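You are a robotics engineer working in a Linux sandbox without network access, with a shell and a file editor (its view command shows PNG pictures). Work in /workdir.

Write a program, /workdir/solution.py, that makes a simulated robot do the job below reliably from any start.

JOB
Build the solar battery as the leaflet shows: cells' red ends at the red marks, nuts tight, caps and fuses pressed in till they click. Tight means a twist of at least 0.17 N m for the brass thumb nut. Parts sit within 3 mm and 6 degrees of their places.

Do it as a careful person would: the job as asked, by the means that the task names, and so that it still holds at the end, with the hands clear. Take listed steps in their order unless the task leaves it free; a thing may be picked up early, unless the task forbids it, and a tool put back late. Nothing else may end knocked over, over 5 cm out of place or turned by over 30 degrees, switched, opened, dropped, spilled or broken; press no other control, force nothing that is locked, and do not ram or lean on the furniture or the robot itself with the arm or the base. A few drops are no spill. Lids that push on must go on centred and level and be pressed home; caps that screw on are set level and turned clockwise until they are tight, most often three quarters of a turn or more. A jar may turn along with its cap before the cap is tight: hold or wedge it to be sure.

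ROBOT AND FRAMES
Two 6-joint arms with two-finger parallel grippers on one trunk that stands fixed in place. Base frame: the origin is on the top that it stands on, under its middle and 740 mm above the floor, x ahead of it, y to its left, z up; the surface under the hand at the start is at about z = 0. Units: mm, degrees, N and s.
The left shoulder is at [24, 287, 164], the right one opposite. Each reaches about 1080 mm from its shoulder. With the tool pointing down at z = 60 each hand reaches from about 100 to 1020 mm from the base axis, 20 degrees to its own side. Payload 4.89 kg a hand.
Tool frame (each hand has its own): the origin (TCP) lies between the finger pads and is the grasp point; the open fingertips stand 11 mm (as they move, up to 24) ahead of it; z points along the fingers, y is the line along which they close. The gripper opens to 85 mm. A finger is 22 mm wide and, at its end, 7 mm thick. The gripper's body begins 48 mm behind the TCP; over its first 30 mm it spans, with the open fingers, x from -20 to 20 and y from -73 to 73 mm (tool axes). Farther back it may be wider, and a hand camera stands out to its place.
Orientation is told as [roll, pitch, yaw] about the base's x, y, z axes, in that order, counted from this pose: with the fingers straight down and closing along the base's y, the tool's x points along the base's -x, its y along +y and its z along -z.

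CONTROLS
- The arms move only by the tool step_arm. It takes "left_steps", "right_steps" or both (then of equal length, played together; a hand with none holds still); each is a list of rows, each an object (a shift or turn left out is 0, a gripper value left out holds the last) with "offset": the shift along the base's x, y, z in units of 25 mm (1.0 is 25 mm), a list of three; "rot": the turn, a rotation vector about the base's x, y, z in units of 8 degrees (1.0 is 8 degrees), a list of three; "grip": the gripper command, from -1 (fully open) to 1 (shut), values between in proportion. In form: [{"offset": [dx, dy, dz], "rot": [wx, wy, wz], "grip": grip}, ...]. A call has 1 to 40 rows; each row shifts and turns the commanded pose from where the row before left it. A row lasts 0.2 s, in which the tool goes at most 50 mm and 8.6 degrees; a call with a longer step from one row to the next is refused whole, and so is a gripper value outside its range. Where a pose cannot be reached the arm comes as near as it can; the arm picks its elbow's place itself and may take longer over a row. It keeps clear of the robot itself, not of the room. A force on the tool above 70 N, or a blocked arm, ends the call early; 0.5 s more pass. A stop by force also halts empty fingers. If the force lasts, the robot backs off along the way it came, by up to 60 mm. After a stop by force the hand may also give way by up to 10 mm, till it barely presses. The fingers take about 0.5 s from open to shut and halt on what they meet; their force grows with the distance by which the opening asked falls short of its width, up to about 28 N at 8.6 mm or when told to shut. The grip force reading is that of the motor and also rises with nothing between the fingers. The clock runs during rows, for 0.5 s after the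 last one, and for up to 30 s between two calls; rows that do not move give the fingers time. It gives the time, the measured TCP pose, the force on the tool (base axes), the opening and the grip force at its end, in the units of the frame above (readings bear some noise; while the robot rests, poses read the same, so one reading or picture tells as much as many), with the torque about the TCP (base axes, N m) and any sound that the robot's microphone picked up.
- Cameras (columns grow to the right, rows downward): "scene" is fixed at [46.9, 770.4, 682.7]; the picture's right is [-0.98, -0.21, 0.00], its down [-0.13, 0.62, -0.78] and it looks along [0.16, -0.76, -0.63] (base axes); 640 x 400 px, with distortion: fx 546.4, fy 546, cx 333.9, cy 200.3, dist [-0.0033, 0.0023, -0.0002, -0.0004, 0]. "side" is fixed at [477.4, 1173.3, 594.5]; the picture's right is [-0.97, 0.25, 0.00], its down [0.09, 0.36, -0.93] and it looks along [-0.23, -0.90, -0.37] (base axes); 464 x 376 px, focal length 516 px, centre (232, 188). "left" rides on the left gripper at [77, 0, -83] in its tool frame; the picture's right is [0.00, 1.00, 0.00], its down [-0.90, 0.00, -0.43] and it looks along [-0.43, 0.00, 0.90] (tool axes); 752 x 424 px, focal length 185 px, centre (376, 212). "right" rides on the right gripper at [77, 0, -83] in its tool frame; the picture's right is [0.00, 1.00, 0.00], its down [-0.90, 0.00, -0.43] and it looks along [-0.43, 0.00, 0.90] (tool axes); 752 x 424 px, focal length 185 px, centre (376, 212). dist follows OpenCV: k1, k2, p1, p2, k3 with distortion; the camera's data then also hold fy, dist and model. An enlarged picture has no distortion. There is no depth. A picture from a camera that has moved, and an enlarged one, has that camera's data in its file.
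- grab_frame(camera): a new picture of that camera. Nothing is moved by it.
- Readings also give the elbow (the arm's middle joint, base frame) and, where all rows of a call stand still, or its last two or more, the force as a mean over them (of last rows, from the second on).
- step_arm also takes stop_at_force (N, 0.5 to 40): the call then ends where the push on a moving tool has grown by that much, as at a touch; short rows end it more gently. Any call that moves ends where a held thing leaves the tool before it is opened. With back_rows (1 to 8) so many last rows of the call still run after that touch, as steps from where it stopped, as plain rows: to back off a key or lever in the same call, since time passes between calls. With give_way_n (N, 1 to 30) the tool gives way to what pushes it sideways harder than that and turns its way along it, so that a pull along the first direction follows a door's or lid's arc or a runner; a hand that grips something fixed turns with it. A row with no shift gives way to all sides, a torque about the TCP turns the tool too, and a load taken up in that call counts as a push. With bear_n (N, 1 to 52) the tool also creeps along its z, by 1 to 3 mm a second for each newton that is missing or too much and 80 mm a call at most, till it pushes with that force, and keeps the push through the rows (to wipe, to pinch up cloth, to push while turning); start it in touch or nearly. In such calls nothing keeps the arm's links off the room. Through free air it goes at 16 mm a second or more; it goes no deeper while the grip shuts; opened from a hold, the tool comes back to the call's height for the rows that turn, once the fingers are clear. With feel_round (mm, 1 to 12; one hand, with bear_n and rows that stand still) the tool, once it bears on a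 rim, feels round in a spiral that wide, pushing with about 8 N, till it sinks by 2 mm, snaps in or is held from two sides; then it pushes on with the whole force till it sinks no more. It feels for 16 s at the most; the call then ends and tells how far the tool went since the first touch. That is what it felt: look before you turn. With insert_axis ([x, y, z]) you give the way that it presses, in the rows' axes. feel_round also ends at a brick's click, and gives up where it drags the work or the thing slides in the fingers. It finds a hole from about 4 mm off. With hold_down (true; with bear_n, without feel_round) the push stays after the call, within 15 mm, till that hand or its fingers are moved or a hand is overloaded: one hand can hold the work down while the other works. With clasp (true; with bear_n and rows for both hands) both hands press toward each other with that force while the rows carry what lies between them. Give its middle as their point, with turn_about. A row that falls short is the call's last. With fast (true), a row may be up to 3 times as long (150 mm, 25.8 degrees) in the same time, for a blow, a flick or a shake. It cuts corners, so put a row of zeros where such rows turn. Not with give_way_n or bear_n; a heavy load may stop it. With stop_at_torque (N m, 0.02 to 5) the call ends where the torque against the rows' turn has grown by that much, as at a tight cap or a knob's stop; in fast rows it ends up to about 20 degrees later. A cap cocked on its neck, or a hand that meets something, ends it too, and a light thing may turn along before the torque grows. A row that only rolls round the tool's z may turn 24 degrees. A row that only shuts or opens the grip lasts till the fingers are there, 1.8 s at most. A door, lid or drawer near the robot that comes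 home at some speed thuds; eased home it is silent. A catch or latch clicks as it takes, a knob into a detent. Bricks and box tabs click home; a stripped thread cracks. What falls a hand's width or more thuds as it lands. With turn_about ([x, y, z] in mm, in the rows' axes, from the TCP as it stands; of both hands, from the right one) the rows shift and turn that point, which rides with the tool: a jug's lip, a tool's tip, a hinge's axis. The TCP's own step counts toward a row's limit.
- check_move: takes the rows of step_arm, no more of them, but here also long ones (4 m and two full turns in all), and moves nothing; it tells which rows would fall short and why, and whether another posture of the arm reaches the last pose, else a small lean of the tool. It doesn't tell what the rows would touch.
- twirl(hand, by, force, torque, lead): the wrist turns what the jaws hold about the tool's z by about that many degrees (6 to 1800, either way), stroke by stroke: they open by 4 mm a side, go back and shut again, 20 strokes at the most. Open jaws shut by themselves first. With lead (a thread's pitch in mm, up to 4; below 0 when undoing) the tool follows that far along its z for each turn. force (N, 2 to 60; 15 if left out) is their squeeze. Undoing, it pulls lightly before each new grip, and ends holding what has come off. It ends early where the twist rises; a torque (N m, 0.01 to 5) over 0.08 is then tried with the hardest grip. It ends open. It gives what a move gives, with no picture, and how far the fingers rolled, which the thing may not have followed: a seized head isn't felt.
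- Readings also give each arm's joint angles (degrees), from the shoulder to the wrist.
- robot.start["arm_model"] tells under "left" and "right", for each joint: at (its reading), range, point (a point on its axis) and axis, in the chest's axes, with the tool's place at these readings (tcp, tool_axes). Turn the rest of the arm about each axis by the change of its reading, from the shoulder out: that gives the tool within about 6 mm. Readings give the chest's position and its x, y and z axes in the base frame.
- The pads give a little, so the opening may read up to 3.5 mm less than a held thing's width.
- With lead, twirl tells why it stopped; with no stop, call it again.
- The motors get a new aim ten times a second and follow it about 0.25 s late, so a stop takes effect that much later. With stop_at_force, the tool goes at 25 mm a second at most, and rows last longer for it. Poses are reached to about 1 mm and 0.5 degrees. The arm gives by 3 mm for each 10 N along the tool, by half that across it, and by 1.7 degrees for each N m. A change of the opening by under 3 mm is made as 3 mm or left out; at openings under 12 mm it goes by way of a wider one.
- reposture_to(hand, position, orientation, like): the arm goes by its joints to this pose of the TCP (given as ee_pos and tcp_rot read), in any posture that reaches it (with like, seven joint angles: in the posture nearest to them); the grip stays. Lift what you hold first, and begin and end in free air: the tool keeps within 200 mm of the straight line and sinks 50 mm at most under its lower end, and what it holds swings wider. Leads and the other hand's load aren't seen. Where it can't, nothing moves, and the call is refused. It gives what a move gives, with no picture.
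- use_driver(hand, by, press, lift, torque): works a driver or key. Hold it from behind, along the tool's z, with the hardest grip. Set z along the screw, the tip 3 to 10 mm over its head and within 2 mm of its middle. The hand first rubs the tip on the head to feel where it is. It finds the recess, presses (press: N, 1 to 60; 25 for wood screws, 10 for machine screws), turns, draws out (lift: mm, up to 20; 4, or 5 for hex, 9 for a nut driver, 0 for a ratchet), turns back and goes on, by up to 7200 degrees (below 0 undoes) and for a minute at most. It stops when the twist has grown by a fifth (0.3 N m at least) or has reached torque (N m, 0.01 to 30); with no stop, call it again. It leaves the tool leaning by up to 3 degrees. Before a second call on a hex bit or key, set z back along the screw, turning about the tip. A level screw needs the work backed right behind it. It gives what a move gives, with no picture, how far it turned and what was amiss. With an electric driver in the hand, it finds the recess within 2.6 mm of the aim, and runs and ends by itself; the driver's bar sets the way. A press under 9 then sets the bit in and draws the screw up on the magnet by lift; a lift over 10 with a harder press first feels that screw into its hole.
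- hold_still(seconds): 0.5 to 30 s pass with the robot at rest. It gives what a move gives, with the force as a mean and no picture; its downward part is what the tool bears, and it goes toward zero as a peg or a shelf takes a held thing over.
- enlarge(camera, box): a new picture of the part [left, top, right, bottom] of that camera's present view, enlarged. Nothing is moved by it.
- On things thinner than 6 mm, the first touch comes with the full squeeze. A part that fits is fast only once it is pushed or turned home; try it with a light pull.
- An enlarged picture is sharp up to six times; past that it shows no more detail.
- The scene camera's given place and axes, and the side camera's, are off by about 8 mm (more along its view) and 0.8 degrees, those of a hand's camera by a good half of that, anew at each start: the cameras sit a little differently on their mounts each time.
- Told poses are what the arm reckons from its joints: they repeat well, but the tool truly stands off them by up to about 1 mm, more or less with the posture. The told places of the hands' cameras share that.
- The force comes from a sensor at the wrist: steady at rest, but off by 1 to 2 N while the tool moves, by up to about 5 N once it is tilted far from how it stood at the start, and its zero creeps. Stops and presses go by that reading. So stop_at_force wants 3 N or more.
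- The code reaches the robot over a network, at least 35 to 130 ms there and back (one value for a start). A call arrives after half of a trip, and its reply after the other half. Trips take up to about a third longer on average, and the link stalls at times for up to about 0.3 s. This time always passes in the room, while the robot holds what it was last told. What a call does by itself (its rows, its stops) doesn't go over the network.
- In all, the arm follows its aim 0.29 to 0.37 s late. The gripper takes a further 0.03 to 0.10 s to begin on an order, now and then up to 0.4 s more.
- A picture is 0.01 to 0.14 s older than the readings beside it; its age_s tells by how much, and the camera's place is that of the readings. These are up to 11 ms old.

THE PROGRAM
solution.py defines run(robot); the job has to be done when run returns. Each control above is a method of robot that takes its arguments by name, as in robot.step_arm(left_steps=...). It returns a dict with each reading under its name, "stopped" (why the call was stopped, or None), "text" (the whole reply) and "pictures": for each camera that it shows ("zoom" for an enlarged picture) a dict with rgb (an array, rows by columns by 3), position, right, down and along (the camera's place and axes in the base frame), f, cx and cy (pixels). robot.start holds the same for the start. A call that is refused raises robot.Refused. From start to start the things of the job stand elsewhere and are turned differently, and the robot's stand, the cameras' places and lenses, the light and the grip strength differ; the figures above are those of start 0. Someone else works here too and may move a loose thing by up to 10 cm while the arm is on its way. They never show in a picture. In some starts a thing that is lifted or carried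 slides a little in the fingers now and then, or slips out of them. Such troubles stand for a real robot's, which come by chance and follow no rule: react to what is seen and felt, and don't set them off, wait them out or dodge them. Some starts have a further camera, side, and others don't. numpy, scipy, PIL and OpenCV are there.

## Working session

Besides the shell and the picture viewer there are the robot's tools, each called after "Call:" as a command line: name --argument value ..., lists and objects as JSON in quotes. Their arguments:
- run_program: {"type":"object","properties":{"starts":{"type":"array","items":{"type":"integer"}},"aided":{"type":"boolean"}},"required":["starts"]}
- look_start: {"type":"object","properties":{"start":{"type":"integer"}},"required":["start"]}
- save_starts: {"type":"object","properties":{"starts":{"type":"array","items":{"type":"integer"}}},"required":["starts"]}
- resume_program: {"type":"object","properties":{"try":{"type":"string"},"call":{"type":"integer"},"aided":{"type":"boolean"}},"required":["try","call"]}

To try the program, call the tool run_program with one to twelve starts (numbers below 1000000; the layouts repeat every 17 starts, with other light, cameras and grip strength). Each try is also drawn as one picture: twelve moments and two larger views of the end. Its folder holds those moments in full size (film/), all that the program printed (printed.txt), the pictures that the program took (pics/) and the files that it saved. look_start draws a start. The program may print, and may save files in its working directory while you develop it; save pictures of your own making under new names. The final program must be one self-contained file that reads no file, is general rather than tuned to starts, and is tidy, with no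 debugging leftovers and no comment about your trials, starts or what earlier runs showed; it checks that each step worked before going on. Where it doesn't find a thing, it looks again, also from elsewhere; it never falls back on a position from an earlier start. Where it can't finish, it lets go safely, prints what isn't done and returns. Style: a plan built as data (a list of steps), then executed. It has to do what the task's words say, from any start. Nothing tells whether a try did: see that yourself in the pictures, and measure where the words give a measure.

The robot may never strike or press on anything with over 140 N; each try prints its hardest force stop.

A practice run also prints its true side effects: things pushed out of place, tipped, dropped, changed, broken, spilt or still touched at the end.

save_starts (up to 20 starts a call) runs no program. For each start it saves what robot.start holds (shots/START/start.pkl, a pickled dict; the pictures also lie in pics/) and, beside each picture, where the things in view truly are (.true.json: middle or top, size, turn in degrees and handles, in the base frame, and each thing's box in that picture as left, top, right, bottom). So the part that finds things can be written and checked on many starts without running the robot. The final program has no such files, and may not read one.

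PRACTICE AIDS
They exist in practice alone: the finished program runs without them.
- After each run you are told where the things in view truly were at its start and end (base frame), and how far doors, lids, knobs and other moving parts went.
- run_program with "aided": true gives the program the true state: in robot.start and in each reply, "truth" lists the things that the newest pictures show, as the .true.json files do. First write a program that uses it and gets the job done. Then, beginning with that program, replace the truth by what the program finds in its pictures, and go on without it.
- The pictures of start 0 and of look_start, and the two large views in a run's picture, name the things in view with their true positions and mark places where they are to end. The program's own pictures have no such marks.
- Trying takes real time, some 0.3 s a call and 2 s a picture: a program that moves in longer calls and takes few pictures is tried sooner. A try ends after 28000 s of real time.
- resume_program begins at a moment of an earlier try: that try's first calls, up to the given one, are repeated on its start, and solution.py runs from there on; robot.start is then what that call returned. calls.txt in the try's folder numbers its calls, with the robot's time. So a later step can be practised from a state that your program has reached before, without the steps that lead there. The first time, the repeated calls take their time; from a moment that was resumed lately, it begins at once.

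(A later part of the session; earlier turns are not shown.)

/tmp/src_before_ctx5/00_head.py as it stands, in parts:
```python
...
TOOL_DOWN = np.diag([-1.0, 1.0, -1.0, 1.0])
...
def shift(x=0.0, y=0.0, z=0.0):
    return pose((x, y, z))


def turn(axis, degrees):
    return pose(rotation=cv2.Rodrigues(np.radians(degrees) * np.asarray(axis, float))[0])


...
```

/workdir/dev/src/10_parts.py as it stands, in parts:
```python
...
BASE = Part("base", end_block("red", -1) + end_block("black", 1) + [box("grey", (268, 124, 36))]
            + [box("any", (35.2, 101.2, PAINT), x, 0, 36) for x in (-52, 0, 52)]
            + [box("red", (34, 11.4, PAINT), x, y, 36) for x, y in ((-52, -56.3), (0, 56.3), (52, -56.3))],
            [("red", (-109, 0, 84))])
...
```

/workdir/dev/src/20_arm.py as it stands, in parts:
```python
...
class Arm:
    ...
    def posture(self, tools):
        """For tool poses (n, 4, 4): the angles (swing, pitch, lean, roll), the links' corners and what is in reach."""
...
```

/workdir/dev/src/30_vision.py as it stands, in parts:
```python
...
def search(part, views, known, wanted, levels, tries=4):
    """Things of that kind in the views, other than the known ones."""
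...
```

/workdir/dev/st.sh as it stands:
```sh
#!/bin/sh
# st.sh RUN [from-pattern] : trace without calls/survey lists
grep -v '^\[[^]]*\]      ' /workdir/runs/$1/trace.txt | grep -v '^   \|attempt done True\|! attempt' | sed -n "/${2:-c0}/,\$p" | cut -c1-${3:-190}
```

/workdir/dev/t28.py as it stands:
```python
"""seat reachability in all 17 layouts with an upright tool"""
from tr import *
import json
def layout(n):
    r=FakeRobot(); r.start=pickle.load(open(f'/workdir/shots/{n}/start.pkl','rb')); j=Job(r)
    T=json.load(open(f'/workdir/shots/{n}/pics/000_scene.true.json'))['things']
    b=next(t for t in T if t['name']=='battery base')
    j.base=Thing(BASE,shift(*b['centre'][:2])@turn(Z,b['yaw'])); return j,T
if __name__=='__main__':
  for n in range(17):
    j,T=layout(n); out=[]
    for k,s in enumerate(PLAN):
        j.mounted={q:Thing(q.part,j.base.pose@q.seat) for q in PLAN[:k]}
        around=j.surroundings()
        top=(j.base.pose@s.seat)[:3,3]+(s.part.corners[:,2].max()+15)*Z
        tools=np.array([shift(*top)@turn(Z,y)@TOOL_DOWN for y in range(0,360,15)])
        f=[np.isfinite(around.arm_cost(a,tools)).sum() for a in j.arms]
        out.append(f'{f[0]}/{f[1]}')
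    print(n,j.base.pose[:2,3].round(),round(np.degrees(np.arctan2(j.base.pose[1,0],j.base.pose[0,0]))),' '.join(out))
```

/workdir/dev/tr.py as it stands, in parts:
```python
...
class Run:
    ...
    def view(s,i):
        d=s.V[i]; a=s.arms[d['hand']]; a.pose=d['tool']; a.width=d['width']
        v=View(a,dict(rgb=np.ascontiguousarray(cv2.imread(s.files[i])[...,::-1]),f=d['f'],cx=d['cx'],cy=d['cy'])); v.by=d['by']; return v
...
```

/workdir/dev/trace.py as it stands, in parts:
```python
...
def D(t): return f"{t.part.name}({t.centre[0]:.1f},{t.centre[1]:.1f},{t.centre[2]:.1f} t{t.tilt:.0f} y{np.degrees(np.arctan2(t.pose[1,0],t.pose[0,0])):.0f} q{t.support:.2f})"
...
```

Call:
run_program --starts '[101,102,103,105,107,109,113,116]'

```text
start 101: the program ran to its end; ended at 2156 s after 712 calls; force stops 0; side effects: none; picture: runs/022_start101/film.png
truly, at the start (base frame, mm): battery base middle [328.0, -50.0, 51.0], turned 92.0 degrees; blue battery cell middle [450.0, 325.0, 52.0], turned -90.0 degrees; blue battery cell middle [450.0, 245.0, 52.0], turned -90.0 degrees; blue battery cell middle [460.0, 170.0, 52.0], turned 64.0 degrees; red busbar middle [325.0, 215.0, 11.0], turned 0.0 degrees; orange busbar middle [325.0, 335.0, 11.0], turned 0.0 degrees; orange busbar middle [325.0, 155.0, 11.0], turned 0.0 degrees; black busbar middle [325.0, 275.0, 11.0], turned 0.0 degrees; white clamp bar middle [365.0, -315.0, 11.0], turned 0.0 degrees; clear terminal guard middle [365.0, -425.0, 41.0], turned 0.0 degrees; brass thumb nut middle [175.0, 353.0, 9.0], turned 108.0 degrees; brass thumb nut middle [170.0, 274.0, 9.0], turned 59.0 degrees; brass thumb nut middle [240.0, 215.0, 15.0], turned 90.0 degrees; brass thumb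 nut middle [183.0, 131.0, 9.0], turned -14.0 degrees; brass thumb nut middle [243.0, -219.0, 10.0], turned -143.0 degrees; brass thumb nut middle [292.0, -260.0, 15.0], turned 90.0 degrees
truly, at the end (base frame, mm): battery base middle [328.0, -50.0, 51.0], turned 92.0 degrees; blue battery cell middle [328.0, -50.0, 55.0], turned -89.0 degrees; blue battery cell middle [326.0, 2.0, 55.0], turned 92.0 degrees; blue battery cell middle [329.0, -102.0, 55.0], turned 92.0 degrees; red busbar middle [363.0, -126.0, 93.0], turned -87.0 degrees; orange busbar middle [295.0, -76.0, 93.0], turned -88.0 degrees; orange busbar middle [359.0, -23.0, 93.0], turned -88.0 degrees; black busbar middle [292.0, 26.0, 93.0], turned -89.0 degrees; white clamp bar middle [328.0, -50.0, 89.0], turned 92.0 degrees; clear terminal guard middle [328.0, -50.0, 107.0], turned 92.0 degrees; brass thumb nut middle [359.0, 4.0, 100.0], turned -92.0 degrees; brass thumb nut middle [361.0, -49.0, 100.0], turned 91.0 degrees; brass thumb nut middle [362.0, -100.0, 100.0], turned 15.0 degrees; brass thumb nut middle [295.0, -51.0, 99.0], turned -34.0 degrees; brass thumb nut middle [293.0, 1.0, 100.0], turned -117.0 degrees; brass thumb nut middle [296.0, -103.0, 100.0], turned 20.0 degrees
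The battery is built.
[c712] real 3115 cpu 103 MB 176 robot 2156.10

start 102: the program ran to its end; ended at 2216 s after 758 calls; force stops 0; side effects: none; picture: runs/022_start102/film.png
truly, at the start (base frame, mm): battery base middle [342.0, -47.0, 51.0], turned -96.0 degrees; blue battery cell middle [435.0, 349.0, 52.0], turned 86.0 degrees; blue battery cell middle [450.0, 245.0, 52.0], turned -90.0 degrees; blue battery cell middle [450.0, 165.0, 52.0], turned -90.0 degrees; red busbar middle [325.0, 215.0, 11.0], turned 0.0 degrees; orange busbar middle [325.0, 335.0, 11.0], turned 0.0 degrees; orange busbar middle [337.0, 154.0, 11.0], turned 6.0 degrees; black busbar middle [325.0, 275.0, 11.0], turned 0.0 degrees; white clamp bar middle [365.0, -315.0, 11.0], turned 0.0 degrees; clear terminal guard middle [365.0, -425.0, 41.0], turned 0.0 degrees; brass thumb nut middle [260.0, 326.0, 15.0], turned -39.0 degrees; brass thumb nut middle [70.0, 267.0, 9.0], turned 64.0 degrees; brass thumb nut middle [111.0, 156.0, 9.0], turned -176.0 degrees; brass thumb nut middle [122.0, 37.0, 9.0], turned 62.0 degrees; brass thumb nut middle [152.0, -227.0, 9.0], turned -120.0 degrees; brass thumb nut middle [292.0, -260.0, 15.0], turned 90.0 degrees
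truly, at the end (base frame, mm): battery base middle [342.0, -47.0, 51.0], turned -96.0 degrees; blue battery cell middle [337.0, -99.0, 55.0], turned -96.0 degrees; blue battery cell middle [348.0, 4.0, 55.0], turned -97.0 degrees; blue battery cell middle [342.0, -48.0, 55.0], turned 83.0 degrees; red busbar middle [318.0, 34.0, 93.0], turned -95.0 degrees; orange busbar middle [378.0, -26.0, 93.0], turned -96.0 degrees; orange busbar middle [306.0, -69.0, 93.0], turned 84.0 degrees; black busbar middle [367.0, -129.0, 93.0], turned -97.0 degrees; white clamp bar middle [343.0, -48.0, 89.0], turned 84.0 degrees; clear terminal guard middle [343.0, -48.0, 107.0], turned 84.0 degrees; brass thumb nut middle [304.0, -96.0, 100.0], turned 135.0 degrees; brass thumb nut middle [315.0, 8.0, 100.0], turned 16.0 degrees; brass thumb nut middle [370.0, -103.0, 100.0], turned -80.0 degrees; brass thumb nut middle [375.0, -52.0, 100.0], turned 44.0 degrees; brass thumb nut middle [309.0, -43.0, 100.0], turned -168.0 degrees; brass thumb nut middle [380.0, 1.0, 100.0], turned -164.0 degrees
nut 1: the thumb nut has slid in the fingers
The battery is built.
[c758] real 3257 cpu 92 MB 176 robot 2215.80

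start 103: the program ran to its end; ended at 133 s after 78 calls; force stops 0; side effects: pack case is still touched; picture: runs/022_start103/film.png
truly, at the start (base frame, mm): battery base middle [373.0, 371.0, 51.0], turned 156.0 degrees; blue battery cell middle [450.0, 725.0, 52.0], turned -90.0 degrees; blue battery cell middle [450.0, 645.0, 52.0], turned -90.0 degrees; blue battery cell middle [454.0, 551.0, 52.0], turned -104.0 degrees; red busbar middle [325.0, 615.0, 11.0], turned 0.0 degrees; orange busbar middle [325.0, 735.0, 11.0], turned 0.0 degrees; orange busbar middle [306.0, 543.0, 11.0], turned 26.0 degrees; black busbar middle [325.0, 675.0, 11.0], turned 0.0 degrees; white clamp bar middle [365.0, 85.0, 11.0], turned 0.0 degrees; clear terminal guard middle [365.0, -25.0, 41.0], turned 0.0 degrees; brass thumb nut middle [64.0, 706.0, 9.0], turned 64.0 degrees; brass thumb nut middle [139.0, 698.0, 9.0], turned 36.0 degrees; brass thumb nut middle [255.0, 596.0, 15.0], turned -18.0 degrees; brass thumb nut middle [151.0, 550.0, 9.0], turned 17.0 degrees; brass thumb nut middle [154.0, 166.0, 9.0], turned -50.0 degrees; brass thumb nut middle [292.0, 140.0, 15.0], turned 90.0 degrees
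truly, at the end (base frame, mm): battery base middle [311.0, 363.0, 51.0], turned 155.0 degrees; blue battery cell middle [450.0, 725.0, 52.0], turned -90.0 degrees; blue battery cell middle [450.0, 645.0, 52.0], turned -90.0 degrees; blue battery cell middle [454.0, 551.0, 52.0], turned -104.0 degrees; red busbar middle [325.0, 615.0, 11.0], turned 0.0 degrees; orange busbar middle [325.0, 735.0, 11.0], turned 0.0 degrees; orange busbar middle [306.0, 543.0, 11.0], turned 26.0 degrees; black busbar middle [325.0, 675.0, 11.0], turned 0.0 degrees; white clamp bar middle [365.0, 85.0, 11.0], turned 0.0 degrees; clear terminal guard middle [365.0, -25.0, 41.0], turned 0.0 degrees; brass thumb nut middle [64.0, 706.0, 9.0], turned 64.0 degrees; brass thumb nut middle [139.0, 698.0, 9.0], turned 36.0 degrees; brass thumb nut middle [255.0, 596.0, 15.0], turned -18.0 degrees; brass thumb nut middle [151.0, 550.0, 9.0], turned 17.0 degrees; brass thumb nut middle [154.0, 166.0, 9.0], turned -50.0 degrees; brass thumb nut middle [292.0, 140.0, 15.0], turned 90.0 degrees
first cell: the left hand was stopped on its way
first cell: the left hand was stopped on its way
first cell: the left hand was stopped on its way
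first cell: the left hand was stopped on its way
first cell: the left hand was stopped on its way
first cell: the left hand was stopped on its way
first cell: the left hand was stopped on its way
first cell: the left hand was stopped on its way
first cell: the left hand was stopped on its way
first cell: the left hand was stopped on its way
Not done: first cell, middle cell, last cell, clamp bar, red busbar, first orange busbar, second orange busbar, black busbar, nut 1, nut 2, nut 3, nut 4, nut 5, nut 6, red cap, black cap, green fuse, yellow fuse, guard
[c78] real 199 cpu 39 MB 135 robot 133.10

start 105: the program ran to its end; ended at 2116 s after 773 calls; force stops 0; side effects: none; picture: runs/022_start105/film.png
truly, at the start (base frame, mm): battery base middle [349.0, -32.0, 51.0], turned 153.0 degrees; blue battery cell middle [450.0, 325.0, 52.0], turned -90.0 degrees; blue battery cell middle [450.0, 245.0, 52.0], turned -90.0 degrees; blue battery cell middle [450.0, 165.0, 52.0], turned -90.0 degrees; red busbar middle [342.0, 198.0, 11.0], turned 16.0 degrees; orange busbar middle [325.0, 335.0, 11.0], turned 0.0 degrees; orange busbar middle [325.0, 155.0, 11.0], turned 0.0 degrees; black busbar middle [325.0, 275.0, 11.0], turned 0.0 degrees; white clamp bar middle [365.0, -315.0, 11.0], turned 0.0 degrees; clear terminal guard middle [365.0, -425.0, 41.0], turned 0.0 degrees; brass thumb nut middle [55.0, 278.0, 9.0], turned 120.0 degrees; brass thumb nut middle [110.0, 255.0, 9.0], turned -79.0 degrees; brass thumb nut middle [172.0, 131.0, 9.0], turned 13.0 degrees; brass thumb nut middle [255.0, 178.0, 15.0], turned -77.0 degrees; brass thumb nut middle [180.0, -224.0, 9.0], turned 158.0 degrees; brass thumb nut middle [275.0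, -251.0, 15.0], turned 153.0 degrees
truly, at the end (base frame, mm): battery base middle [349.0, -32.0, 51.0], turned 153.0 degrees; blue battery cell middle [349.0, -32.0, 55.0], turned -27.0 degrees; blue battery cell middle [303.0, -10.0, 55.0], turned 153.0 degrees; blue battery cell middle [396.0, -55.0, 55.0], turned 153.0 degrees; red busbar middle [434.0, -37.0, 93.0], turned -27.0 degrees; orange busbar middle [357.0, -73.0, 93.0], turned -26.0 degrees; orange busbar middle [341.0, 9.0, 93.0], turned -26.0 degrees; black busbar middle [265.0, -26.0, 93.0], turned -28.0 degrees; white clamp bar middle [349.0, -32.0, 89.0], turned -26.0 degrees; clear terminal guard middle [349.0, -33.0, 107.0], turned -27.0 degrees; brass thumb nut middle [411.0, -26.0, 100.0], turned 72.0 degrees; brass thumb nut middle [381.0, -85.0, 100.0], turned -4.0 degrees; brass thumb nut middle [364.0, -3.0, 100.0], turned 101.0 degrees; brass thumb nut middle [334.0, -61.0, 100.0], turned -107.0 degrees; brass thumb nut middle [318.0, 20.0, 100.0], turned 101.0 degrees; brass thumb nut middle [288.0, -39.0, 100.0], turned -159.0 degrees
red cap: the red cap has been moved
yellow fuse: the yellow fuse doesn't go in
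The battery is built.
[c773] real 3007 cpu 92 MB 176 robot 2116.40

start 107: the program ran to its end; ended at 3016 s after 1321 calls; force stops 0; side effects: none; picture: runs/022_start107/film.png
truly, at the start (base frame, mm): battery base middle [399.0, 55.0, 51.0], turned -91.0 degrees; blue battery cell middle [427.0, 433.0, 52.0], turned 87.0 degrees; blue battery cell middle [450.0, 345.0, 52.0], turned -90.0 degrees; blue battery cell middle [450.0, 265.0, 52.0], turned -90.0 degrees; red busbar middle [354.0, 259.0, 11.0], turned -135.0 degrees; orange busbar middle [325.0, 435.0, 11.0], turned 0.0 degrees; orange busbar middle [284.0, 139.0, 5.0], turned -142.0 degrees; black busbar middle [325.0, 375.0, 11.0], turned 0.0 degrees; white clamp bar middle [365.0, -215.0, 11.0], turned 0.0 degrees; clear terminal guard middle [365.0, -325.0, 41.0], turned 0.0 degrees; brass thumb nut middle [188.0, 457.0, 11.0], turned 74.0 degrees; brass thumb nut middle [259.0, 393.0, 15.0], turned 146.0 degrees; brass thumb nut middle [139.0, 240.0, 9.0], turned 16.0 degrees; brass thumb nut middle [182.0, 193.0, 9.0], turned -173.0 degrees; brass thumb nut middle [163.0, -128.0, 9.0], turned 67.0 degrees; brass thumb nut middle [292.0, -160.0, 15.0], turned 90.0 degrees
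truly, at the end (base frame, mm): battery base middle [399.0, 55.0, 51.0], turned -91.0 degrees; blue battery cell middle [398.0, 3.0, 55.0], turned -91.0 degrees; blue battery cell middle [400.0, 107.0, 55.0], turned -90.0 degrees; blue battery cell middle [400.0, 55.0, 55.0], turned 89.0 degrees; red busbar middle [367.0, 134.0, 93.0], turned 89.0 degrees; orange busbar middle [433.0, 80.0, 93.0], turned -90.0 degrees; orange busbar middle [367.0, 30.0, 93.0], turned -93.0 degrees; black busbar middle [431.0, -23.0, 93.0], turned -90.0 degrees; white clamp bar middle [399.0, 54.0, 89.0], turned 89.0 degrees; clear terminal guard middle [365.0, -325.0, 41.0], turned 0.0 degrees; brass thumb nut middle [431.0, 2.0, 100.0], turned 100.0 degrees; brass thumb nut middle [367.0, 108.0, 100.0], turned 156.0 degrees; brass thumb nut middle [433.0, 107.0, 100.0], turned -133.0 degrees; brass thumb nut middle [367.0, 56.0, 100.0], turned -73.0 degrees; brass thumb nut middle [433.0, 54.0, 100.0], turned 154.0 degrees; brass thumb nut middle [365.0, 4.0, 100.0], turned 48.0 degrees
nut 6: the thumb nut has slid in the fingers
nut 6: the thumb nut has slid in the fingers
green fuse: the green fuse has been moved
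green fuse: the green fuse doesn't go in
green fuse: the green fuse doesn't go in
green fuse: the green fuse doesn't go in
green fuse: the green fuse doesn't go in
green fuse: the green fuse doesn't go in
green fuse: the green fuse doesn't go in
green fuse: the green fuse doesn't go in
green fuse: the green fuse doesn't go in
Not done: green fuse, yellow fuse, guard
[c1321] real 4759 cpu 119 MB 175 robot 3016.40

start 109: the program ran to its end; ended at 2706 s after 992 calls; force stops 0; side effects: none; picture: runs/022_start109/film.png
truly, at the start (base frame, mm): battery base middle [394.0, 256.0, 51.0], turned -91.0 degrees; blue battery cell middle [432.0, 616.0, 52.0], turned -86.0 degrees; blue battery cell middle [450.0, 545.0, 52.0], turned -90.0 degrees; blue battery cell middle [450.0, 465.0, 52.0], turned -90.0 degrees; red busbar middle [325.0, 515.0, 11.0], turned 0.0 degrees; orange busbar middle [325.0, 635.0, 11.0], turned 0.0 degrees; orange busbar middle [276.0, 335.0, 5.0], turned -143.0 degrees; black busbar middle [325.0, 575.0, 11.0], turned 0.0 degrees; white clamp bar middle [365.0, -15.0, 11.0], turned 0.0 degrees; clear terminal guard middle [365.0, -125.0, 41.0], turned 0.0 degrees; brass thumb nut middle [67.0, 605.0, 9.0], turned -108.0 degrees; brass thumb nut middle [159.0, 621.0, 9.0], turned 60.0 degrees; brass thumb nut middle [261.0, 530.0, 15.0], turned -64.0 degrees; brass thumb nut middle [190.0, 415.0, 11.0], turned 122.0 degrees; brass thumb nut middle [240.0, 40.0, 15.0], turned 90.0 degrees; brass thumb nut middle [292.0, 40.0, 15.0], turned 90.0 degrees
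truly, at the end (base frame, mm): battery base middle [394.0, 256.0, 51.0], turned -91.0 degrees; blue battery cell middle [395.0, 256.0, 55.0], turned 88.0 degrees; blue battery cell middle [394.0, 204.0, 55.0], turned -91.0 degrees; blue battery cell middle [395.0, 308.0, 55.0], turned -91.0 degrees; red busbar middle [363.0, 335.0, 93.0], turned 89.0 degrees; orange busbar middle [427.0, 281.0, 93.0], turned 89.0 degrees; orange busbar middle [361.0, 231.0, 93.0], turned 88.0 degrees; black busbar middle [426.0, 177.0, 93.0], turned -92.0 degrees; white clamp bar middle [394.0, 256.0, 89.0], turned -91.0 degrees; clear terminal guard middle [394.0, 257.0, 107.0], turned -91.0 degrees; brass thumb nut middle [362.0, 309.0, 100.0], turned 20.0 degrees; brass thumb nut middle [428.0, 308.0, 100.0], turned 3.0 degrees; brass thumb nut middle [361.0, 205.0, 100.0], turned -173.0 degrees; brass thumb nut middle [427.0, 203.0, 100.0], turned 53.0 degrees; brass thumb nut middle [362.0, 257.0, 100.0], turned 95.0 degrees; brass thumb nut middle [428.0, 255.0, 100.0], turned 130.0 degrees
nut 4: the thumb nut has slid in the fingers
nut 5: the thumb nut has slid in the fingers
nut 5: the thumb nut has slid in the fingers
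nut 5: the thumb nut has slid in the fingers
nut 5: the thumb nut has slid in the fingers
nut 5: the thumb nut has slid in the fingers
nut 5: the thumb nut has slid in the fingers
nut 5: the thumb nut has slid in the fingers
nut 5: the thumb nut has slid in the fingers
nut 6: the thumb nut has slid in the fingers
nut 6: the thumb nut has slid in the fingers
nut 6: the thumb nut has slid in the fingers
nut 6: the thumb nut has slid in the fingers
The battery is built.
[c992] real 3686 cpu 113 MB 174 robot 2705.80

start 113: the program ran to its end; ended at 2348 s after 821 calls; force stops 0; side effects: none; picture: runs/022_start113/film.png
truly, at the start (base frame, mm): battery base middle [390.0, -60.0, 51.0], turned -90.0 degrees; blue battery cell middle [450.0, 325.0, 52.0], turned -90.0 degrees; blue battery cell middle [450.0, 245.0, 52.0], turned -90.0 degrees; blue battery cell middle [450.0, 165.0, 52.0], turned -90.0 degrees; red busbar middle [282.0, -4.0, 5.0], turned 78.0 degrees; orange busbar middle [325.0, 335.0, 11.0], turned 0.0 degrees; orange busbar middle [325.0, 155.0, 11.0], turned 0.0 degrees; black busbar middle [325.0, 275.0, 11.0], turned 0.0 degrees; white clamp bar middle [365.0, -315.0, 11.0], turned 0.0 degrees; clear terminal guard middle [365.0, -425.0, 41.0], turned 0.0 degrees; brass thumb nut middle [188.0, 383.0, 11.0], turned -105.0 degrees; brass thumb nut middle [245.0, 301.0, 15.0], turned 88.0 degrees; brass thumb nut middle [237.0, 249.0, 15.0], turned 174.0 degrees; brass thumb nut middle [152.0, 90.0, 9.0], turned 42.0 degrees; brass thumb nut middle [240.0, -260.0, 15.0], turned 90.0 degrees; brass thumb nut middle [292.0, -260.0, 15.0], turned 90.0 degrees
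truly, at the end (base frame, mm): battery base middle [390.0, -60.0, 51.0], turned -90.0 degrees; blue battery cell middle [390.0, -8.0, 55.0], turned -90.0 degrees; blue battery cell middle [391.0, -112.0, 55.0], turned -90.0 degrees; blue battery cell middle [390.0, -60.0, 55.0], turned 89.0 degrees; red busbar middle [358.0, 18.0, 93.0], turned 91.0 degrees; orange busbar middle [423.0, -35.0, 93.0], turned -90.0 degrees; orange busbar middle [358.0, -85.0, 93.0], turned -89.0 degrees; black busbar middle [423.0, -138.0, 93.0], turned -90.0 degrees; white clamp bar middle [390.0, -60.0, 89.0], turned 90.0 degrees; clear terminal guard middle [389.0, -61.0, 107.0], turned 90.0 degrees; brass thumb nut middle [424.0, -112.0, 100.0], turned 2.0 degrees; brass thumb nut middle [424.0, -8.0, 100.0], turned 102.0 degrees; brass thumb nut middle [358.0, -112.0, 100.0], turned 19.0 degrees; brass thumb nut middle [357.0, -60.0, 100.0], turned -85.0 degrees; brass thumb nut middle [423.0, -60.0, 100.0], turned -154.0 degrees; brass thumb nut middle [358.0, -7.0, 100.0], turned -130.0 degrees
red busbar: the red busbar has been moved
nut 2: the thumb nut has slid in the fingers
The battery is built.
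[c821] real 3260 cpu 112 MB 175 robot 2347.60

start 116: the program ran to its end; ended at 1383 s after 461 calls; force stops 0; side effects: none; picture: runs/022_start116/film.png
truly, at the start (base frame, mm): battery base middle [390.0, 90.0, 51.0], turned -90.0 degrees; blue battery cell middle [450.0, 475.0, 52.0], turned -90.0 degrees; blue battery cell middle [450.0, 395.0, 52.0], turned -90.0 degrees; blue battery cell middle [450.0, 315.0, 52.0], turned -90.0 degrees; red busbar middle [347.0, 317.0, 11.0], turned -165.0 degrees; orange busbar middle [325.0, 485.0, 11.0], turned 0.0 degrees; orange busbar middle [285.0, 115.0, 5.0], turned -76.0 degrees; black busbar middle [325.0, 425.0, 11.0], turned 0.0 degrees; white clamp bar middle [367.0, -150.0, 11.0], turned 0.0 degrees; clear terminal guard middle [366.0, -260.0, 41.0], turned 0.0 degrees; brass thumb nut middle [261.0, 446.0, 15.0], turned -48.0 degrees; brass thumb nut middle [168.0, 415.0, 9.0], turned -87.0 degrees; brass thumb nut middle [223.0, 360.0, 15.0], turned -13.0 degrees; brass thumb nut middle [144.0, 266.0, 9.0], turned -85.0 degrees; brass thumb nut middle [242.0, -94.0, 15.0], turned 90.0 degrees; brass thumb nut middle [294.0, -95.0, 15.0], turned 90.0 degrees
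truly, at the end (base frame, mm): battery base middle [390.0, 90.0, 51.0], turned -90.0 degrees; blue battery cell middle [389.0, 142.0, 55.0], turned -90.0 degrees; blue battery cell middle [390.0, 89.0, 55.0], turned 90.0 degrees; blue battery cell middle [390.0, 38.0, 55.0], turned -90.0 degrees; red busbar middle [356.0, 168.0, 93.0], turned 90.0 degrees; orange busbar middle [422.0, 116.0, 93.0], turned -89.0 degrees; orange busbar middle [357.0, 63.0, 93.0], turned 91.0 degrees; black busbar middle [423.0, 11.0, 93.0], turned 90.0 degrees; white clamp bar middle [390.0, 90.0, 89.0], turned -90.0 degrees; clear terminal guard middle [366.0, -260.0, 41.0], turned 0.0 degrees; brass thumb nut middle [356.0, 142.0, 100.0], turned -67.0 degrees; brass thumb nut middle [168.0, 415.0, 9.0], turned -87.0 degrees; brass thumb nut middle [423.0, 89.0, 99.0], turned -138.0 degrees; brass thumb nut middle [144.0, 266.0, 9.0], turned -85.0 degrees; brass thumb nut middle [422.0, 142.0, 100.0], turned -170.0 degrees; brass thumb nut middle [357.0, 89.0, 100.0], turned 167.0 degrees
black busbar: the black busbar has been moved
nut 5: no camera gets near the thumb nut
nut 5: no camera gets near the thumb nut
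nut 5: no camera gets near the thumb nut
nut 5: no camera gets near the thumb nut
nut 5: no camera gets near the thumb nut
nut 5: no camera gets near the thumb nut
nut 5: no camera gets near the thumb nut
nut 5: no camera gets near the thumb nut
nut 5: no camera gets near the thumb nut
nut 5: no camera gets near the thumb nut
Not done: nut 5, nut 6, red cap, black cap, green fuse, yellow fuse, guard
[c461] real 1728 cpu 77 MB 169 robot 1383.10
```

```bash
cd /workdir/dev; cut -c1-260 ../runs/022_start103/trace.txt | head -48
```

```text
[c0 v0] == first cell
[c2 v0]      r step_ 12  [459.7,-286.,270.6] [0.2,-0.1,0.] F [0.3,0.2,0.4] w 85.20
[c4 v0]      l step_ 12  [340.1,680.3,334.1] [0.,10.,0.] F [0.2,0.1,0.1] w 85.20
[c7 v1]      l step_ 12  [440.5,679.6,334.8] [-0.1,0.2,0.] F [0.,0.5,-0.2] w 85.20
[c10 v2]      l step_ 12  [339.8,439.9,334.2] [0.2,9.8,0.1] F [0.6,0.5,-0.6] w 85.20
[c13 v3]      l step_ 12  [439.9,439.9,334.7] [0.,-0.1,0.2] F [-0.6,0.,0.3] w 85.20
[c16 v4]      l step_ 12  [341.9,707.7,269.6] [-0.2,0.1,32.6] F [1.,0.,-0.1] w 85.20
[c18 v4]      r step_ 12  [339.7,-39.3,335.4] [0.1,10.,-0.1] F [1.2,-1.2,0.2] w 85.20
[c21 v5]      r step_ 12  [440.5,-39.4,334.9] [-0.1,0.1,-0.2] F [0.4,0.5,-0.2] w 85.20
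[c24 v6]      r step_ 12  [339.9,200.4,334.5] [-0.2,10.1,0.1] F [0.4,-1.1,0.3] w 85.20
[c27 v7]      r step_ 12  [440.8,200.9,334.4] [-0.1,0.,0.2] F [0.4,-0.2,0.1] w 85.20
[c30 v8]      l step_ 12  [388.8,558.3,270.] [0.2,-0.2,22.4] F [0.4,0.5,0.] w 85.20
[c32 v8]      r step_ 12  [344.2,244.,270.7] [-0.3,0.,-29.7] F [0.6,0.2,0.5] w 85.20
[c35 v9]      r step_ 36  [333.,243.7,270.1] [-0.1,0.,180.] F [1.,-0.2,-1.] w 85.20
[c36 v10] calibrate right True [1.8,0.2,-0.4,0.1,-0.4,-0.] base(373.0,370.6,50.6 t0 y156 q0.00)
[c38 v10]      r step_ 24  [460.1,-285.1,270.] [0.1,0.,-0.1] F [0.2,-0.4,0.] w 85.20
[c40 v10]      l step_ 24  [499.1,330.2,270.] [-0.1,-0.2,-90.2] F [-0.1,0.7,-0.1] w 85.20
[c43 v11]      l step_ 12  [284.4,273.,269.5] [0.1,-0.2,-60.3] F [0.2,0.2,-0.1] w 85.20
[c46 v12]      l step_ 12  [430.1,440.3,150.8] [-0.4,0.1,0.3] F [-0.3,-0.1,0.1] w 85.20
[c49 v13]      l step_ 12  [302.6,427.2,150.7] [-0.3,0.2,89.8] F [0.9,0.1,0.1] w 85.20
[c52 v14]      l step_ 12  [461.4,468.,270.7] [0.2,-0.1,120.] F [-0.4,-0.2,-0.4] w 85.20
[c55 v15]      l step_ 12  [275.1,281.9,271.2] [0.,0.2,150.2] F [0.3,0.5,0.2] w 85.20
[c56 v16] calibrate left False [-1.2,-31.1,-10.8,0.2,1.,-3.] base(342.7,366.0,50.5 t0 y158 q0.00)
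[c56 v16] survey cpu35 base(342.7,366.0,50.5 t0 y158 q0.00) back 540.00 3 
   clamp bar(365.4,85.4,9.6 t0 y0 q0.90)
   guard(365.0,-25.0,39.0 t0 y-0 q0.85)
   cell(446.1,618.3,48.6 t0 y-87 q0.69)
   cell(455.7,523.1,44.1 t0 y-101 q0.55)
   cell(442.0,698.5,49.7 t0 y-87 q0.66)
   black busbar(318.3,642.4,13.0 t0 y3 q0.93)
   orange busbar(315.2,702.3,13.1 t0 y3 q0.91)
   red busbar(320.7,581.9,9.2 t0 y3 q0.86)
   orange busbar(293.4,510.0,8.3 t0 y29 q0.48)
   thumb nut(291.7,140.3,14.0 t0 y3 q0.85)
   green fuse(448.0,140.2,22.4 t0 y90 q0.65)
   thumb nut(54.8,668.5,10.4 t0 y15 q0.95)
   thumb nut(130.1,664.4,6.5 t0 y8 q0.89)
   thumb nut(154.2,166.6,8.9 t0 y-2 q0.55)
   red cap(343.8,140.6,13.7 t0 y-17 q0.65)
   thumb nut(251.5,567.4,9.2 t0 y-15 q0.81)
   thumb nut(138.4,517.5,9.4 t0 y-5 q0.53)
   black cap(490.9,-98.9,12.1 t0 y-0 q0.46)
[c58 v16]      l step_ 12  [353.6,543.2,147.4] [0.3,0.1,179.7] F [-0.2,-0.1,-0.5] w 85.20 the left upper arm leant on something, up to 78 N hardest press of base, trunk or arm so far: 74 N stops so far: 1 stopped in row 12 (left hand): the arm was blocked (upp
[c58 v16]   ! inspect the left hand was stopped on its way
[c58 v16]   ! attempt the left hand was stopped on its way
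[c58 v16] == first cell
[c60 v16]      l step_ 12  [353.8,543.4,147.6] [0.3,0.1,179.7] F [0.3,0.,-0.5] w 85.20 the left upper arm leant on something, up to 94 N hardest press of base, trunk or arm so far: 79 N stops so far: 2 stopped in row 6 (left hand): the arm was blocked (upper a
[c60 v16]   ! inspect the left hand was stopped on its way
```

View /workdir/runs/022_start103/film.png

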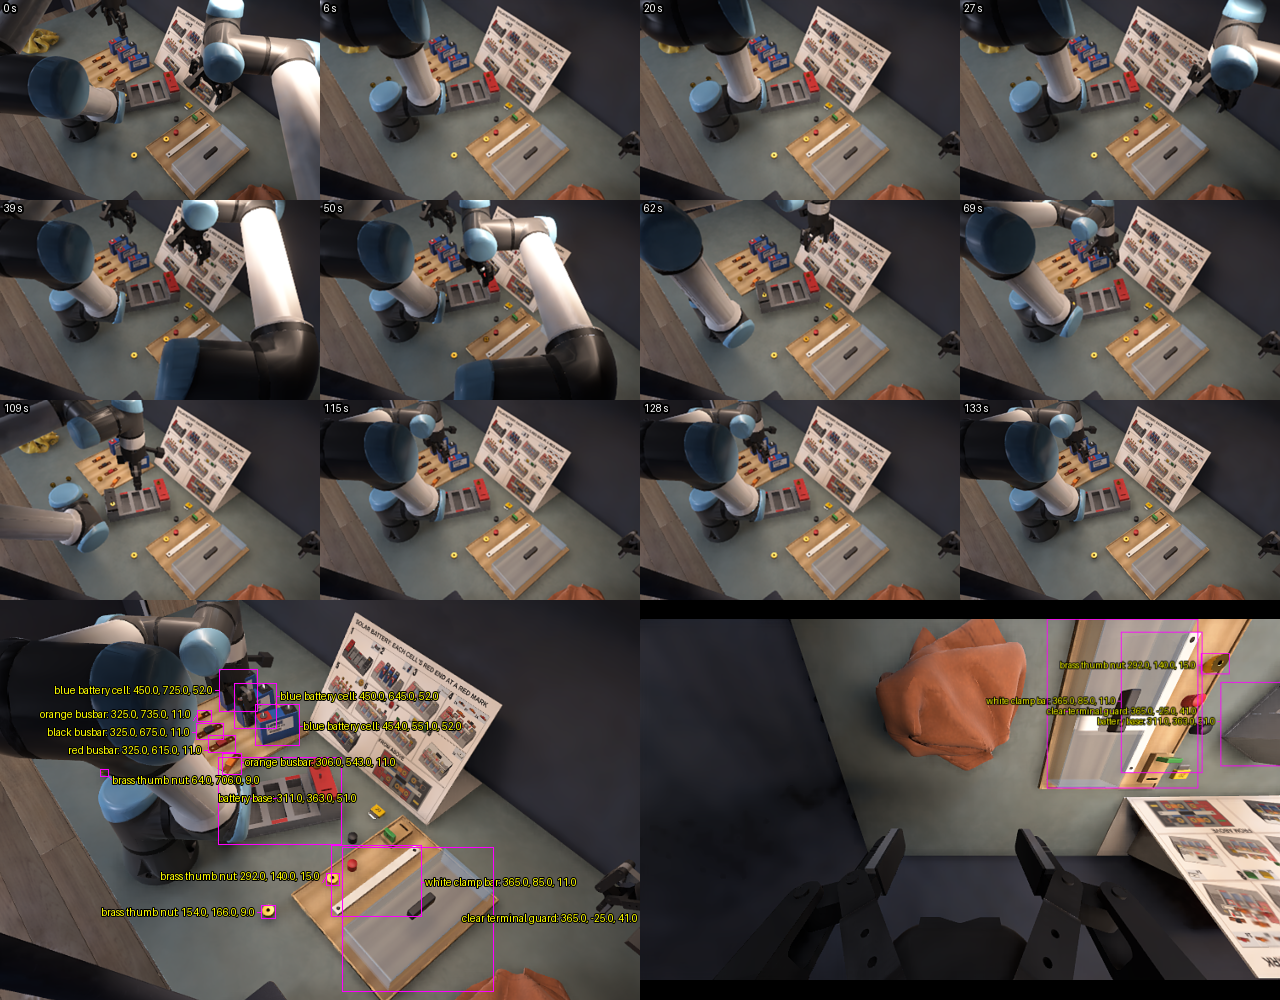

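```bash
cd /workdir/dev; grep -m2 'leant' ../runs/022_start103/trace.txt | cut -c100-700; ls ../runs/022_start103/film ../runs/022_start103/pics | head -60 | tr '\n' ' '; python3 - <<'E'
from t28 import *
j,T=layout(1); a=j.arms[0]; print(a.root,a.shoulder_offset,a.wrist_offset,a.upper_arm,a.forearm,a.wrist_link,a.tool_length)
t=shift(353.6,543.2,147.4)@turn(Z,180)@TOOL_DOWN
ang,c,_=a.posture(t[None]); print(ang.round(),c.round())
R=Run('022_start103')
for i in range(8,16):
    v=R.view(i); v.arm.mount=R.V[i]['told']; f=search(BASE,[v],[],lambda p:True,(-6,4)); print(i,[D(x) for x in f])
E
```

```text
upper arm leant on something, up to 78 N hardest press of base, trunk or arm so far: 74 N stops so far: 1 stopped in row 12 (left hand): the arm was blocked (upper arm on something outside); the commanded pose is now the measured one
er arm leant on something, up to 94 N hardest press of base, trunk or arm so far: 79 N stops so far: 2 stopped in row 6 (left hand): the arm was blocked (upper arm on something outside); the commanded pose is now the measured one
../runs/022_start103/film: 00_0s.png 01_6s.png 02_20s.png 03_27s.png 04_39s.png 05_50s.png 06_62s.png 07_69s.png 08_109s.png 09_115s.png 10_128s.png 11_133s.png  ../runs/022_start103/pics: 000_left.json 000_left.png 000_right.json 000_right.png 000_scene.json 000_scene.png 000_side.json 000_side.png 006_zoom.json 006_zoom.png 009_zoom.json 009_zoom.png 013_zoom.json 013_zoom.png 016_zoom.json 016_zoom.png 022_zoom.json 022_zoom.png 026_zoom.json 026_zoom.png 029_zoom.json 029_zoom.png 033_zoom.json 033_zoom.png 039_zoom.json 039_zoom.png 043_zoom.json 043_zoom.png 050_zoom.json 050_zoom.png 053_zoom.json 053_zoom.png 057_zoom.json 057_zoom.png 060_zoom.json 060_zoom.png 064_zoom.json 064_zoom.png 067_zoom.json 067_zoom.png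 [ 60.2 420.  164. ] 138.04359000000002 134.12153999999998 424.98594382776906 391.9861297793694 100.07478000000003 242.06395999999995
[[ 48.   0.   0. 132.]] [[[ 60. 420.   0.]
  [ 60. 420. 164.]
  [162. 327. 164.]
  [ 50. 204. 555.]
  [-52. 297. 555.]
  [187. 559. 389.]
  [286. 469. 389.]
  [354. 543. 389.]
  [354. 543. 257.]]]
8 ['base(372.9,371.3,50.0 t0 y156 q0.85 w339)']
9 []
10 ['base(373.1,369.9,38.7 t0 y156 q0.85 w332)']
11 ['base(373.6,369.3,40.4 t0 y156 q0.83 w329)']
12 ['base(310.6,363.0,38.4 t0 y155 q0.86 w238)']
13 ['base(308.2,363.9,39.1 t0 y155 q0.88 w342)']
14 ['base(307.9,364.2,40.9 t0 y155 q0.79 w321)']
15 ['base(307.6,361.2,39.3 t0 y156 q0.85 w280)']
```

```bash
cd /workdir/dev; python3 - <<'E'
import cv2,numpy as np
d='/workdir/runs/022_start103/film/'
ims=[cv2.imread(d+f) for f in ('02_20s.png','08_109s.png','09_115s.png')]
print(ims[0].shape)
h,w=ims[0].shape[:2]
ims=[cv2.resize(i[int(h*.25):int(h*.85),int(w*.1):int(w*.55)],None,fx=1.6*640/w,fy=1.6*640/w,interpolation=cv2.INTER_CUBIC) for i in ims]
cv2.imwrite('/workdir/view/m.png',np.hstack(ims))
E
```

```text
(400, 640, 3)
```

View /workdir/view/m.png

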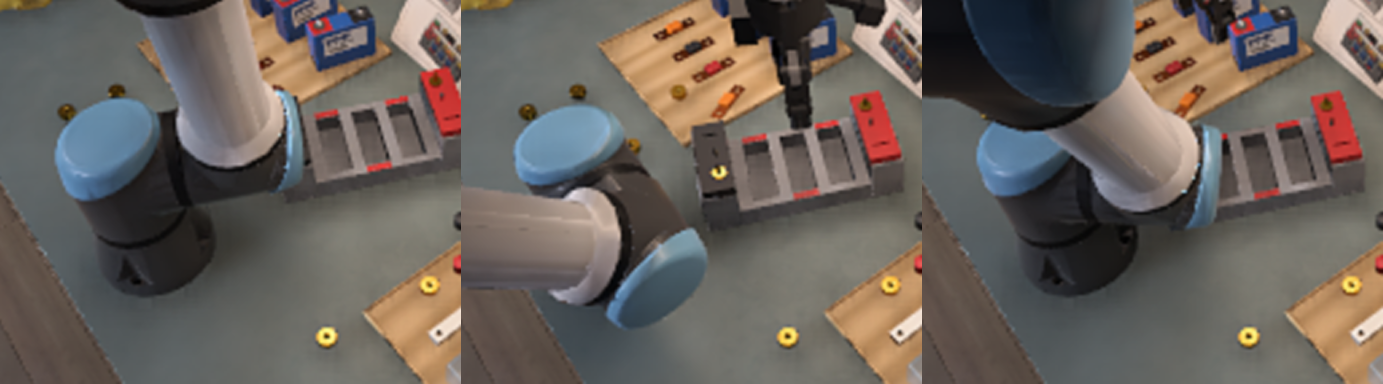

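```bash
cd /workdir/dev; ./st.sh 022_start116 '== nut 5' 200 | head -5; echo; ./st.sh 022_start107 '== green fuse' 220 | head -42
```

```text
[c459 v103] == nut 5
[c459 v103]   ! inspect no camera gets near the thumb nut
[c459 v103] == nut 5
[c459 v103]   ! inspect no camera gets near the thumb nut
[c459 v103] == nut 5

[c649 v133] == green fuse
[c657 v135]   inspect green fuse(437.1,-119.1,8.0 t109 y-175 q0.69) -> green fuse(437.2,-119.6,8.6 t109 y-176 q0.80) cpu1.5
[c657 v135]   choose right cost 6.59 staged  lean 11.20 30.00 open 44.00 to [222.8,64.8,6.8] cpu0.9
[c663 v136]   picked green fuse(436.4,-119.6,8.9 t108 y-175 q0.81) w 29.20
[c669 v136] attempt done False cpu3
[c669 v136] == green fuse
[c678 v138]   inspect green fuse(220.2,60.0,6.0 t90 y-30 q0.81) -> green fuse(219.8,60.1,4.3 t89 y-30 q0.77) cpu1.4
[c678 v138]   choose left cost 6.31   lean 44.20 44.46 open 44.00 to [436.4,163.3,84.5] cpu0.8
[c682 v139]   ! pick the green fuse has been moved
[c682 v139] == green fuse
[c701 v145]   inspect green fuse(220.1,60.0,4.3 t89 y-30 q0.01) -> green fuse(199.3,115.2,4.9 t78 y-33 q0.77) cpu2.4
[c701 v145]   choose left cost 5.44   lean 33.38 44.46 open 44.00 to [436.4,163.3,84.5] cpu0.9
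[c707 v146]   picked green fuse(198.0,113.4,5.5 t82 y-32 q0.75) w 29.20
[c711 v147]   line_up base [-0.4,0.4,-0.2,-0.1,0.,0.] 0.67 inhand [1.3,0.,0.3,-0.1,-0.5,0.2] 0.84 tool [456.4,163.5,110.8]
[c718 v148]   line_up base [-0.2,0.,-0.1,-0.,0.1,0.] 0.68 inhand [0.1,0.,0.1,-0.1,0.,0.2] 0.53 tool [456.4,163.6,110.6]
[c772 v148] == green fuse
[c779 v150]   inspect green fuse(198.2,113.4,5.7 t82 y-32 q0.53) -> green fuse(199.9,116.1,5.1 t90 y-32 q0.78) cpu1.4
[c779 v150]   choose left cost 6.47   lean 44.98 44.54 open 44.00 to [435.9,163.8,84.] cpu0.9
[c785 v151]   picked green fuse(198.8,114.2,5.6 t88 y-32 q0.94) w 28.90
[c789 v152]   line_up base [0.,-0.1,-0.1,-0.,0.,0.] 0.69 inhand [0.3,-0.,0.1,-0.,0.,0.] 0.68 tool [457.4,163.6,110.2]
[c796 v153]   line_up base [-0.1,0.1,-0.1,0.,0.,-0.1] 0.69 inhand [-0.2,-0.1,-0.1,-0.,-0.6,-0.] 0.59 tool [457.5,163.6,109.9]
[c850 v153] == green fuse
[c857 v155]   inspect green fuse(198.8,114.0,5.5 t88 y-32 q0.59) -> green fuse(200.0,116.5,5.3 t90 y-33 q0.78) cpu1.4
[c857 v155]   choose left cost 6.49   lean 44.98 44.58 open 44.00 to [435.9,163.8,83.8] cpu1.0
[c863 v156]   picked green fuse(199.0,114.4,5.7 t88 y-33 q0.94) w 28.90
[c867 v157]   line_up base [0.1,-0.,-0.1,-0.,0.,0.] 0.68 inhand [0.4,-0.,0.1,-0.,0.1,0.] 0.65 tool [458.9,163.5,109.2]
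[c874 v158]   line_up base [-0.3,0.1,-0.,0.,0.,-0.] 0.67 inhand [-0.2,0.1,-0.2,-0.,-0.4,0.1] 0.62 tool [458.7,163.5,109.]
[c928 v158] == green fuse
[c935 v160]   inspect green fuse(199.6,114.0,5.6 t88 y-33 q0.62) -> green fuse(201.3,116.8,5.0 t90 y-32 q0.80) cpu1.2
[c935 v160]   choose left cost 6.45   lean 44.98 44.64 open 44.00 to [435.8,163.8,83.6] cpu0.9
[c941 v161]   picked green fuse(200.2,114.9,5.6 t88 y-33 q0.92) w 28.90
[c945 v162]   line_up base [0.3,0.,-0.,0.,-0.,0.] 0.68 inhand [0.5,0.,0.1,-0.,-0.,0.] 0.61 tool [457.4,163.5,109.3]
[c952 v163]   line_up base [0.1,-0.1,-0.,-0.,-0.,0.] 0.69 inhand [-0.2,-0.1,-0.1,-0.,-0.6,-0.] 0.61 tool [457.4,163.6,109.1]
[c1006 v163] == green fuse
[c1013 v165]   inspect green fuse(200.4,114.6,5.8 t88 y-32 q0.61) -> green fuse(201.5,116.9,5.7 t90 y-32 q0.78) cpu1.3
[c1013 v165]   choose left cost 6.44   lean 44.98 44.60 open 44.00 to [435.9,163.8,83.6] cpu0.9
[c1019 v166]   picked green fuse(200.3,114.4,5.8 t88 y-32 q0.94) w 28.90
[c1023 v167]   line_up base [-0.3,-0.2,-0.1,0.,0.,0.] 0.67 inhand [0.5,0.1,0.,-0.,0.1,0.1] 0.65 tool [458.1,163.2,109.3]
[c1030 v168]   line_up base [0.1,0.,0.,0.,-0.,-0.] 0.68 inhand [-0.3,-0.1,-0.1,-0.1,-0.6,0.] 0.62 tool [458.2,163.3,109.2]
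[c1084 v168] == green fuse
[c1091 v170]   inspect green fuse(200.9,114.6,5.6 t88 y-33 q0.62) -> green fuse(202.4,117.3,5.3 t90 y-32 q0.79) cpu1.4
[c1091 v170]   choose left cost 6.41   lean 44.98 44.60 open 44.00 to [435.8,163.5,83.6] cpu0.9
```

```bash
cd /workdir/dev; ./st.sh 022_start109 '== nut 4' 200 | head -34; ./st.sh 022_start105 '== yellow' 220 | head -24
```

```text
[c395 v89] == nut 4
[c401 v91]   inspect thumb nut(261.2,531.1,14.0 t0 y-5 q0.79) -> thumb nut(261.2,531.0,14.3 t3 y-5 q0.72) cpu1.0
[c401 v91]   choose left cost 1.15   lean 12.18 14.95 open 39.20 to [426.9,255.2,90.5] cpu0.7
[c407 v92]   picked thumb nut(261.4,530.7,14.3 t3 y-5 q0.76) w 23.00
[c411 v93]   ! line_up the thumb nut has slid in the fingers
[c416 v93] == nut 4
[c423 v95]   inspect thumb nut(292.7,40.0,14.7 t0 y-13 q0.79) -> thumb nut(292.4,39.7,14.9 t0 y-12 q0.86) cpu1.3
[c423 v95]   choose left cost 0.02   lean 0.01 0.26 open 39.20 to [427.1,255.1,90.6] cpu0.6
[c429 v96]   picked thumb nut(291.9,40.1,15.1 t0 y-12 q0.88) w 23.00
[c433 v97]   line_up base [-0.,0.2,-0.2,0.1,0.,-0.1] 0.73 inhand [0.2,-0.2,-0.1,-0.1,-0.1,-0.] 0.71 tool [427.,255.3,125.7]
[c451 v99]   check [1.4,-0.6,0.3,0.,0.,0.] 0.65 base [-0.2,0.5,-0.2,0.2,-0.,-0.] 0.69
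[c451 v99] == nut 5
[c457 v101]   inspect thumb nut(261.3,530.9,14.2 t3 y-5 q0.35) -> thumb nut(261.2,531.0,15.5 t0 y13 q0.80) cpu0.6
[c457 v101]   choose left cost 1.23   lean 14.99 15.06 open 39.20 to [360.9,205.,89.6] cpu0.7
[c463 v102]   picked thumb nut(261.0,530.7,15.5 t0 y13 q0.81) w 24.10
[c467 v103]   ! line_up the thumb nut has slid in the fingers
[c472 v103] == nut 5
[c479 v105]   inspect thumb nut(261.2,531.4,15.5 t0 y13 q0.39) -> thumb nut(261.1,531.2,14.8 t0 y-16 q0.79) cpu1.4
[c479 v105]   choose left cost 1.23   lean 15.01 15.05 open 39.20 to [360.6,204.7,89.7] cpu0.7
[c485 v106]   picked thumb nut(261.4,531.2,14.9 t0 y-16 q0.80) w 22.30
[c489 v107]   ! line_up the thumb nut has slid in the fingers
[c494 v107] == nut 5
[c501 v109]   inspect thumb nut(261.5,531.6,15.1 t0 y-16 q0.43) -> thumb nut(261.2,531.9,14.4 t0 y33 q0.77) cpu1.2
[c501 v109]   choose left cost 1.24   lean 14.99 15.08 open 39.20 to [360.8,204.7,89.7] cpu0.6
[c507 v110]   picked thumb nut(261.4,532.0,14.4 t0 y33 q0.67) w 22.00
[c511 v111]   ! line_up the thumb nut has slid in the fingers
[c516 v111] == nut 5
[c523 v113]   inspect thumb nut(261.5,531.8,14.3 t0 y33 q0.33) -> thumb nut(261.1,532.2,14.5 t0 y-21 q0.73) cpu1.5
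[c523 v113]   choose left cost 1.24   lean 14.99 15.10 open 39.20 to [361.,204.7,89.6] cpu0.6
[c529 v114]   picked thumb nut(261.7,531.8,14.5 t0 y-21 q0.68) w 23.00
[c533 v115]   ! line_up the thumb nut has slid in the fingers
[c538 v115] == nut 5
[c545 v117]   inspect thumb nut(261.4,532.2,14.6 t1 y-21 q0.39) -> thumb nut(260.7,531.9,14.6 t0 y16 q0.80) cpu0.6
[c545 v117]   choose left cost 1.24   lean 15.00 15.11 open 39.20 to [361.,204.6,89.8] cpu0.7
[c632 v136] == yellow fuse
[c638 v138]   inspect yellow fuse(486.5,-186.9,6.7 t90 y-56 q0.70) -> yellow fuse(486.5,-186.5,5.5 t83 y-56 q0.63) cpu0.3
[c638 v138]   choose right cost 6.47   lean 38.07 44.99 open 36.00 to [267.4,49.5,81.6] cpu1.1
[c644 v139]   picked yellow fuse(483.8,-188.4,5.6 t86 y-56 q0.84) w 28.80
[c648 v140]   line_up base [0.4,-1.3,0.7,0.1,0.2,0.5] 0.58 inhand [1.1,-0.,0.3,0.,-0.5,-0.1] 0.79 tool [276.8,66.5,108.9]
[c655 v141]   line_up base [-0.2,0.3,0.6,0.1,0.1,-0.1] 0.61 inhand [-0.,0.1,0.1,0.1,-0.1,-0.] 0.80 tool [277.1,66.7,109.8]
[c709 v141] == yellow fuse
[c716 v143]   inspect yellow fuse(483.2,-188.7,6.1 t86 y-56 q0.80) -> yellow fuse(486.3,-186.4,5.0 t90 y-56 q0.67) cpu3.3
[c716 v143]   choose right cost 7.76   lean 44.98 45.06 open 36.00 to [267.6,47.7,83.6] cpu0.8
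[c722 v144]   picked yellow fuse(486.8,-186.1,5.3 t90 y-56 q0.73) w 28.80
[c726 v145]   line_up base [0.3,0.8,-0.3,0.1,-0.1,-0.2] 0.66 inhand [-0.2,0.1,-0.,0.,0.2,-0.] 0.74 tool [258.1,28.8,109.3]
[c743 v147]   check [0.8,0.3,-0.7,-0.,0.,0.3] 0.84 base [-0.4,0.3,0.,0.4,0.1,0.1] 0.73
[c743 v147] == guard
[c749 v149]   inspect guard(364.8,-425.2,39.0 t0 y0 q0.79) -> guard(364.6,-425.0,38.1 t0 y0 q0.82) cpu1.2
[c749 v149]   choose right cost 0.14   lean 0.32 0.56 open 32.00 to [349.1,-32.8,71.] cpu0.1
[c755 v150]   picked guard(364.9,-424.9,38.3 t0 y0 q0.87) w 16.00
[c761 v151]   line_up base [0.2,-0.3,0.1,-0.1,-0.1,-0.] 0.62 inhand [-0.3,-0.2,-0.,0.1,0.2,-0.2] 0.85 tool [348.5,-33.3,148.1]
[c771 v153]   check [-0.6,0.2,-1.1,0.,0.,0.1] 0.76 base [0.,0.,0.,0.,0.,0.] 0.00
[c773 v153] real 3007 cpu 92 MB 176 robot 2116.40
```

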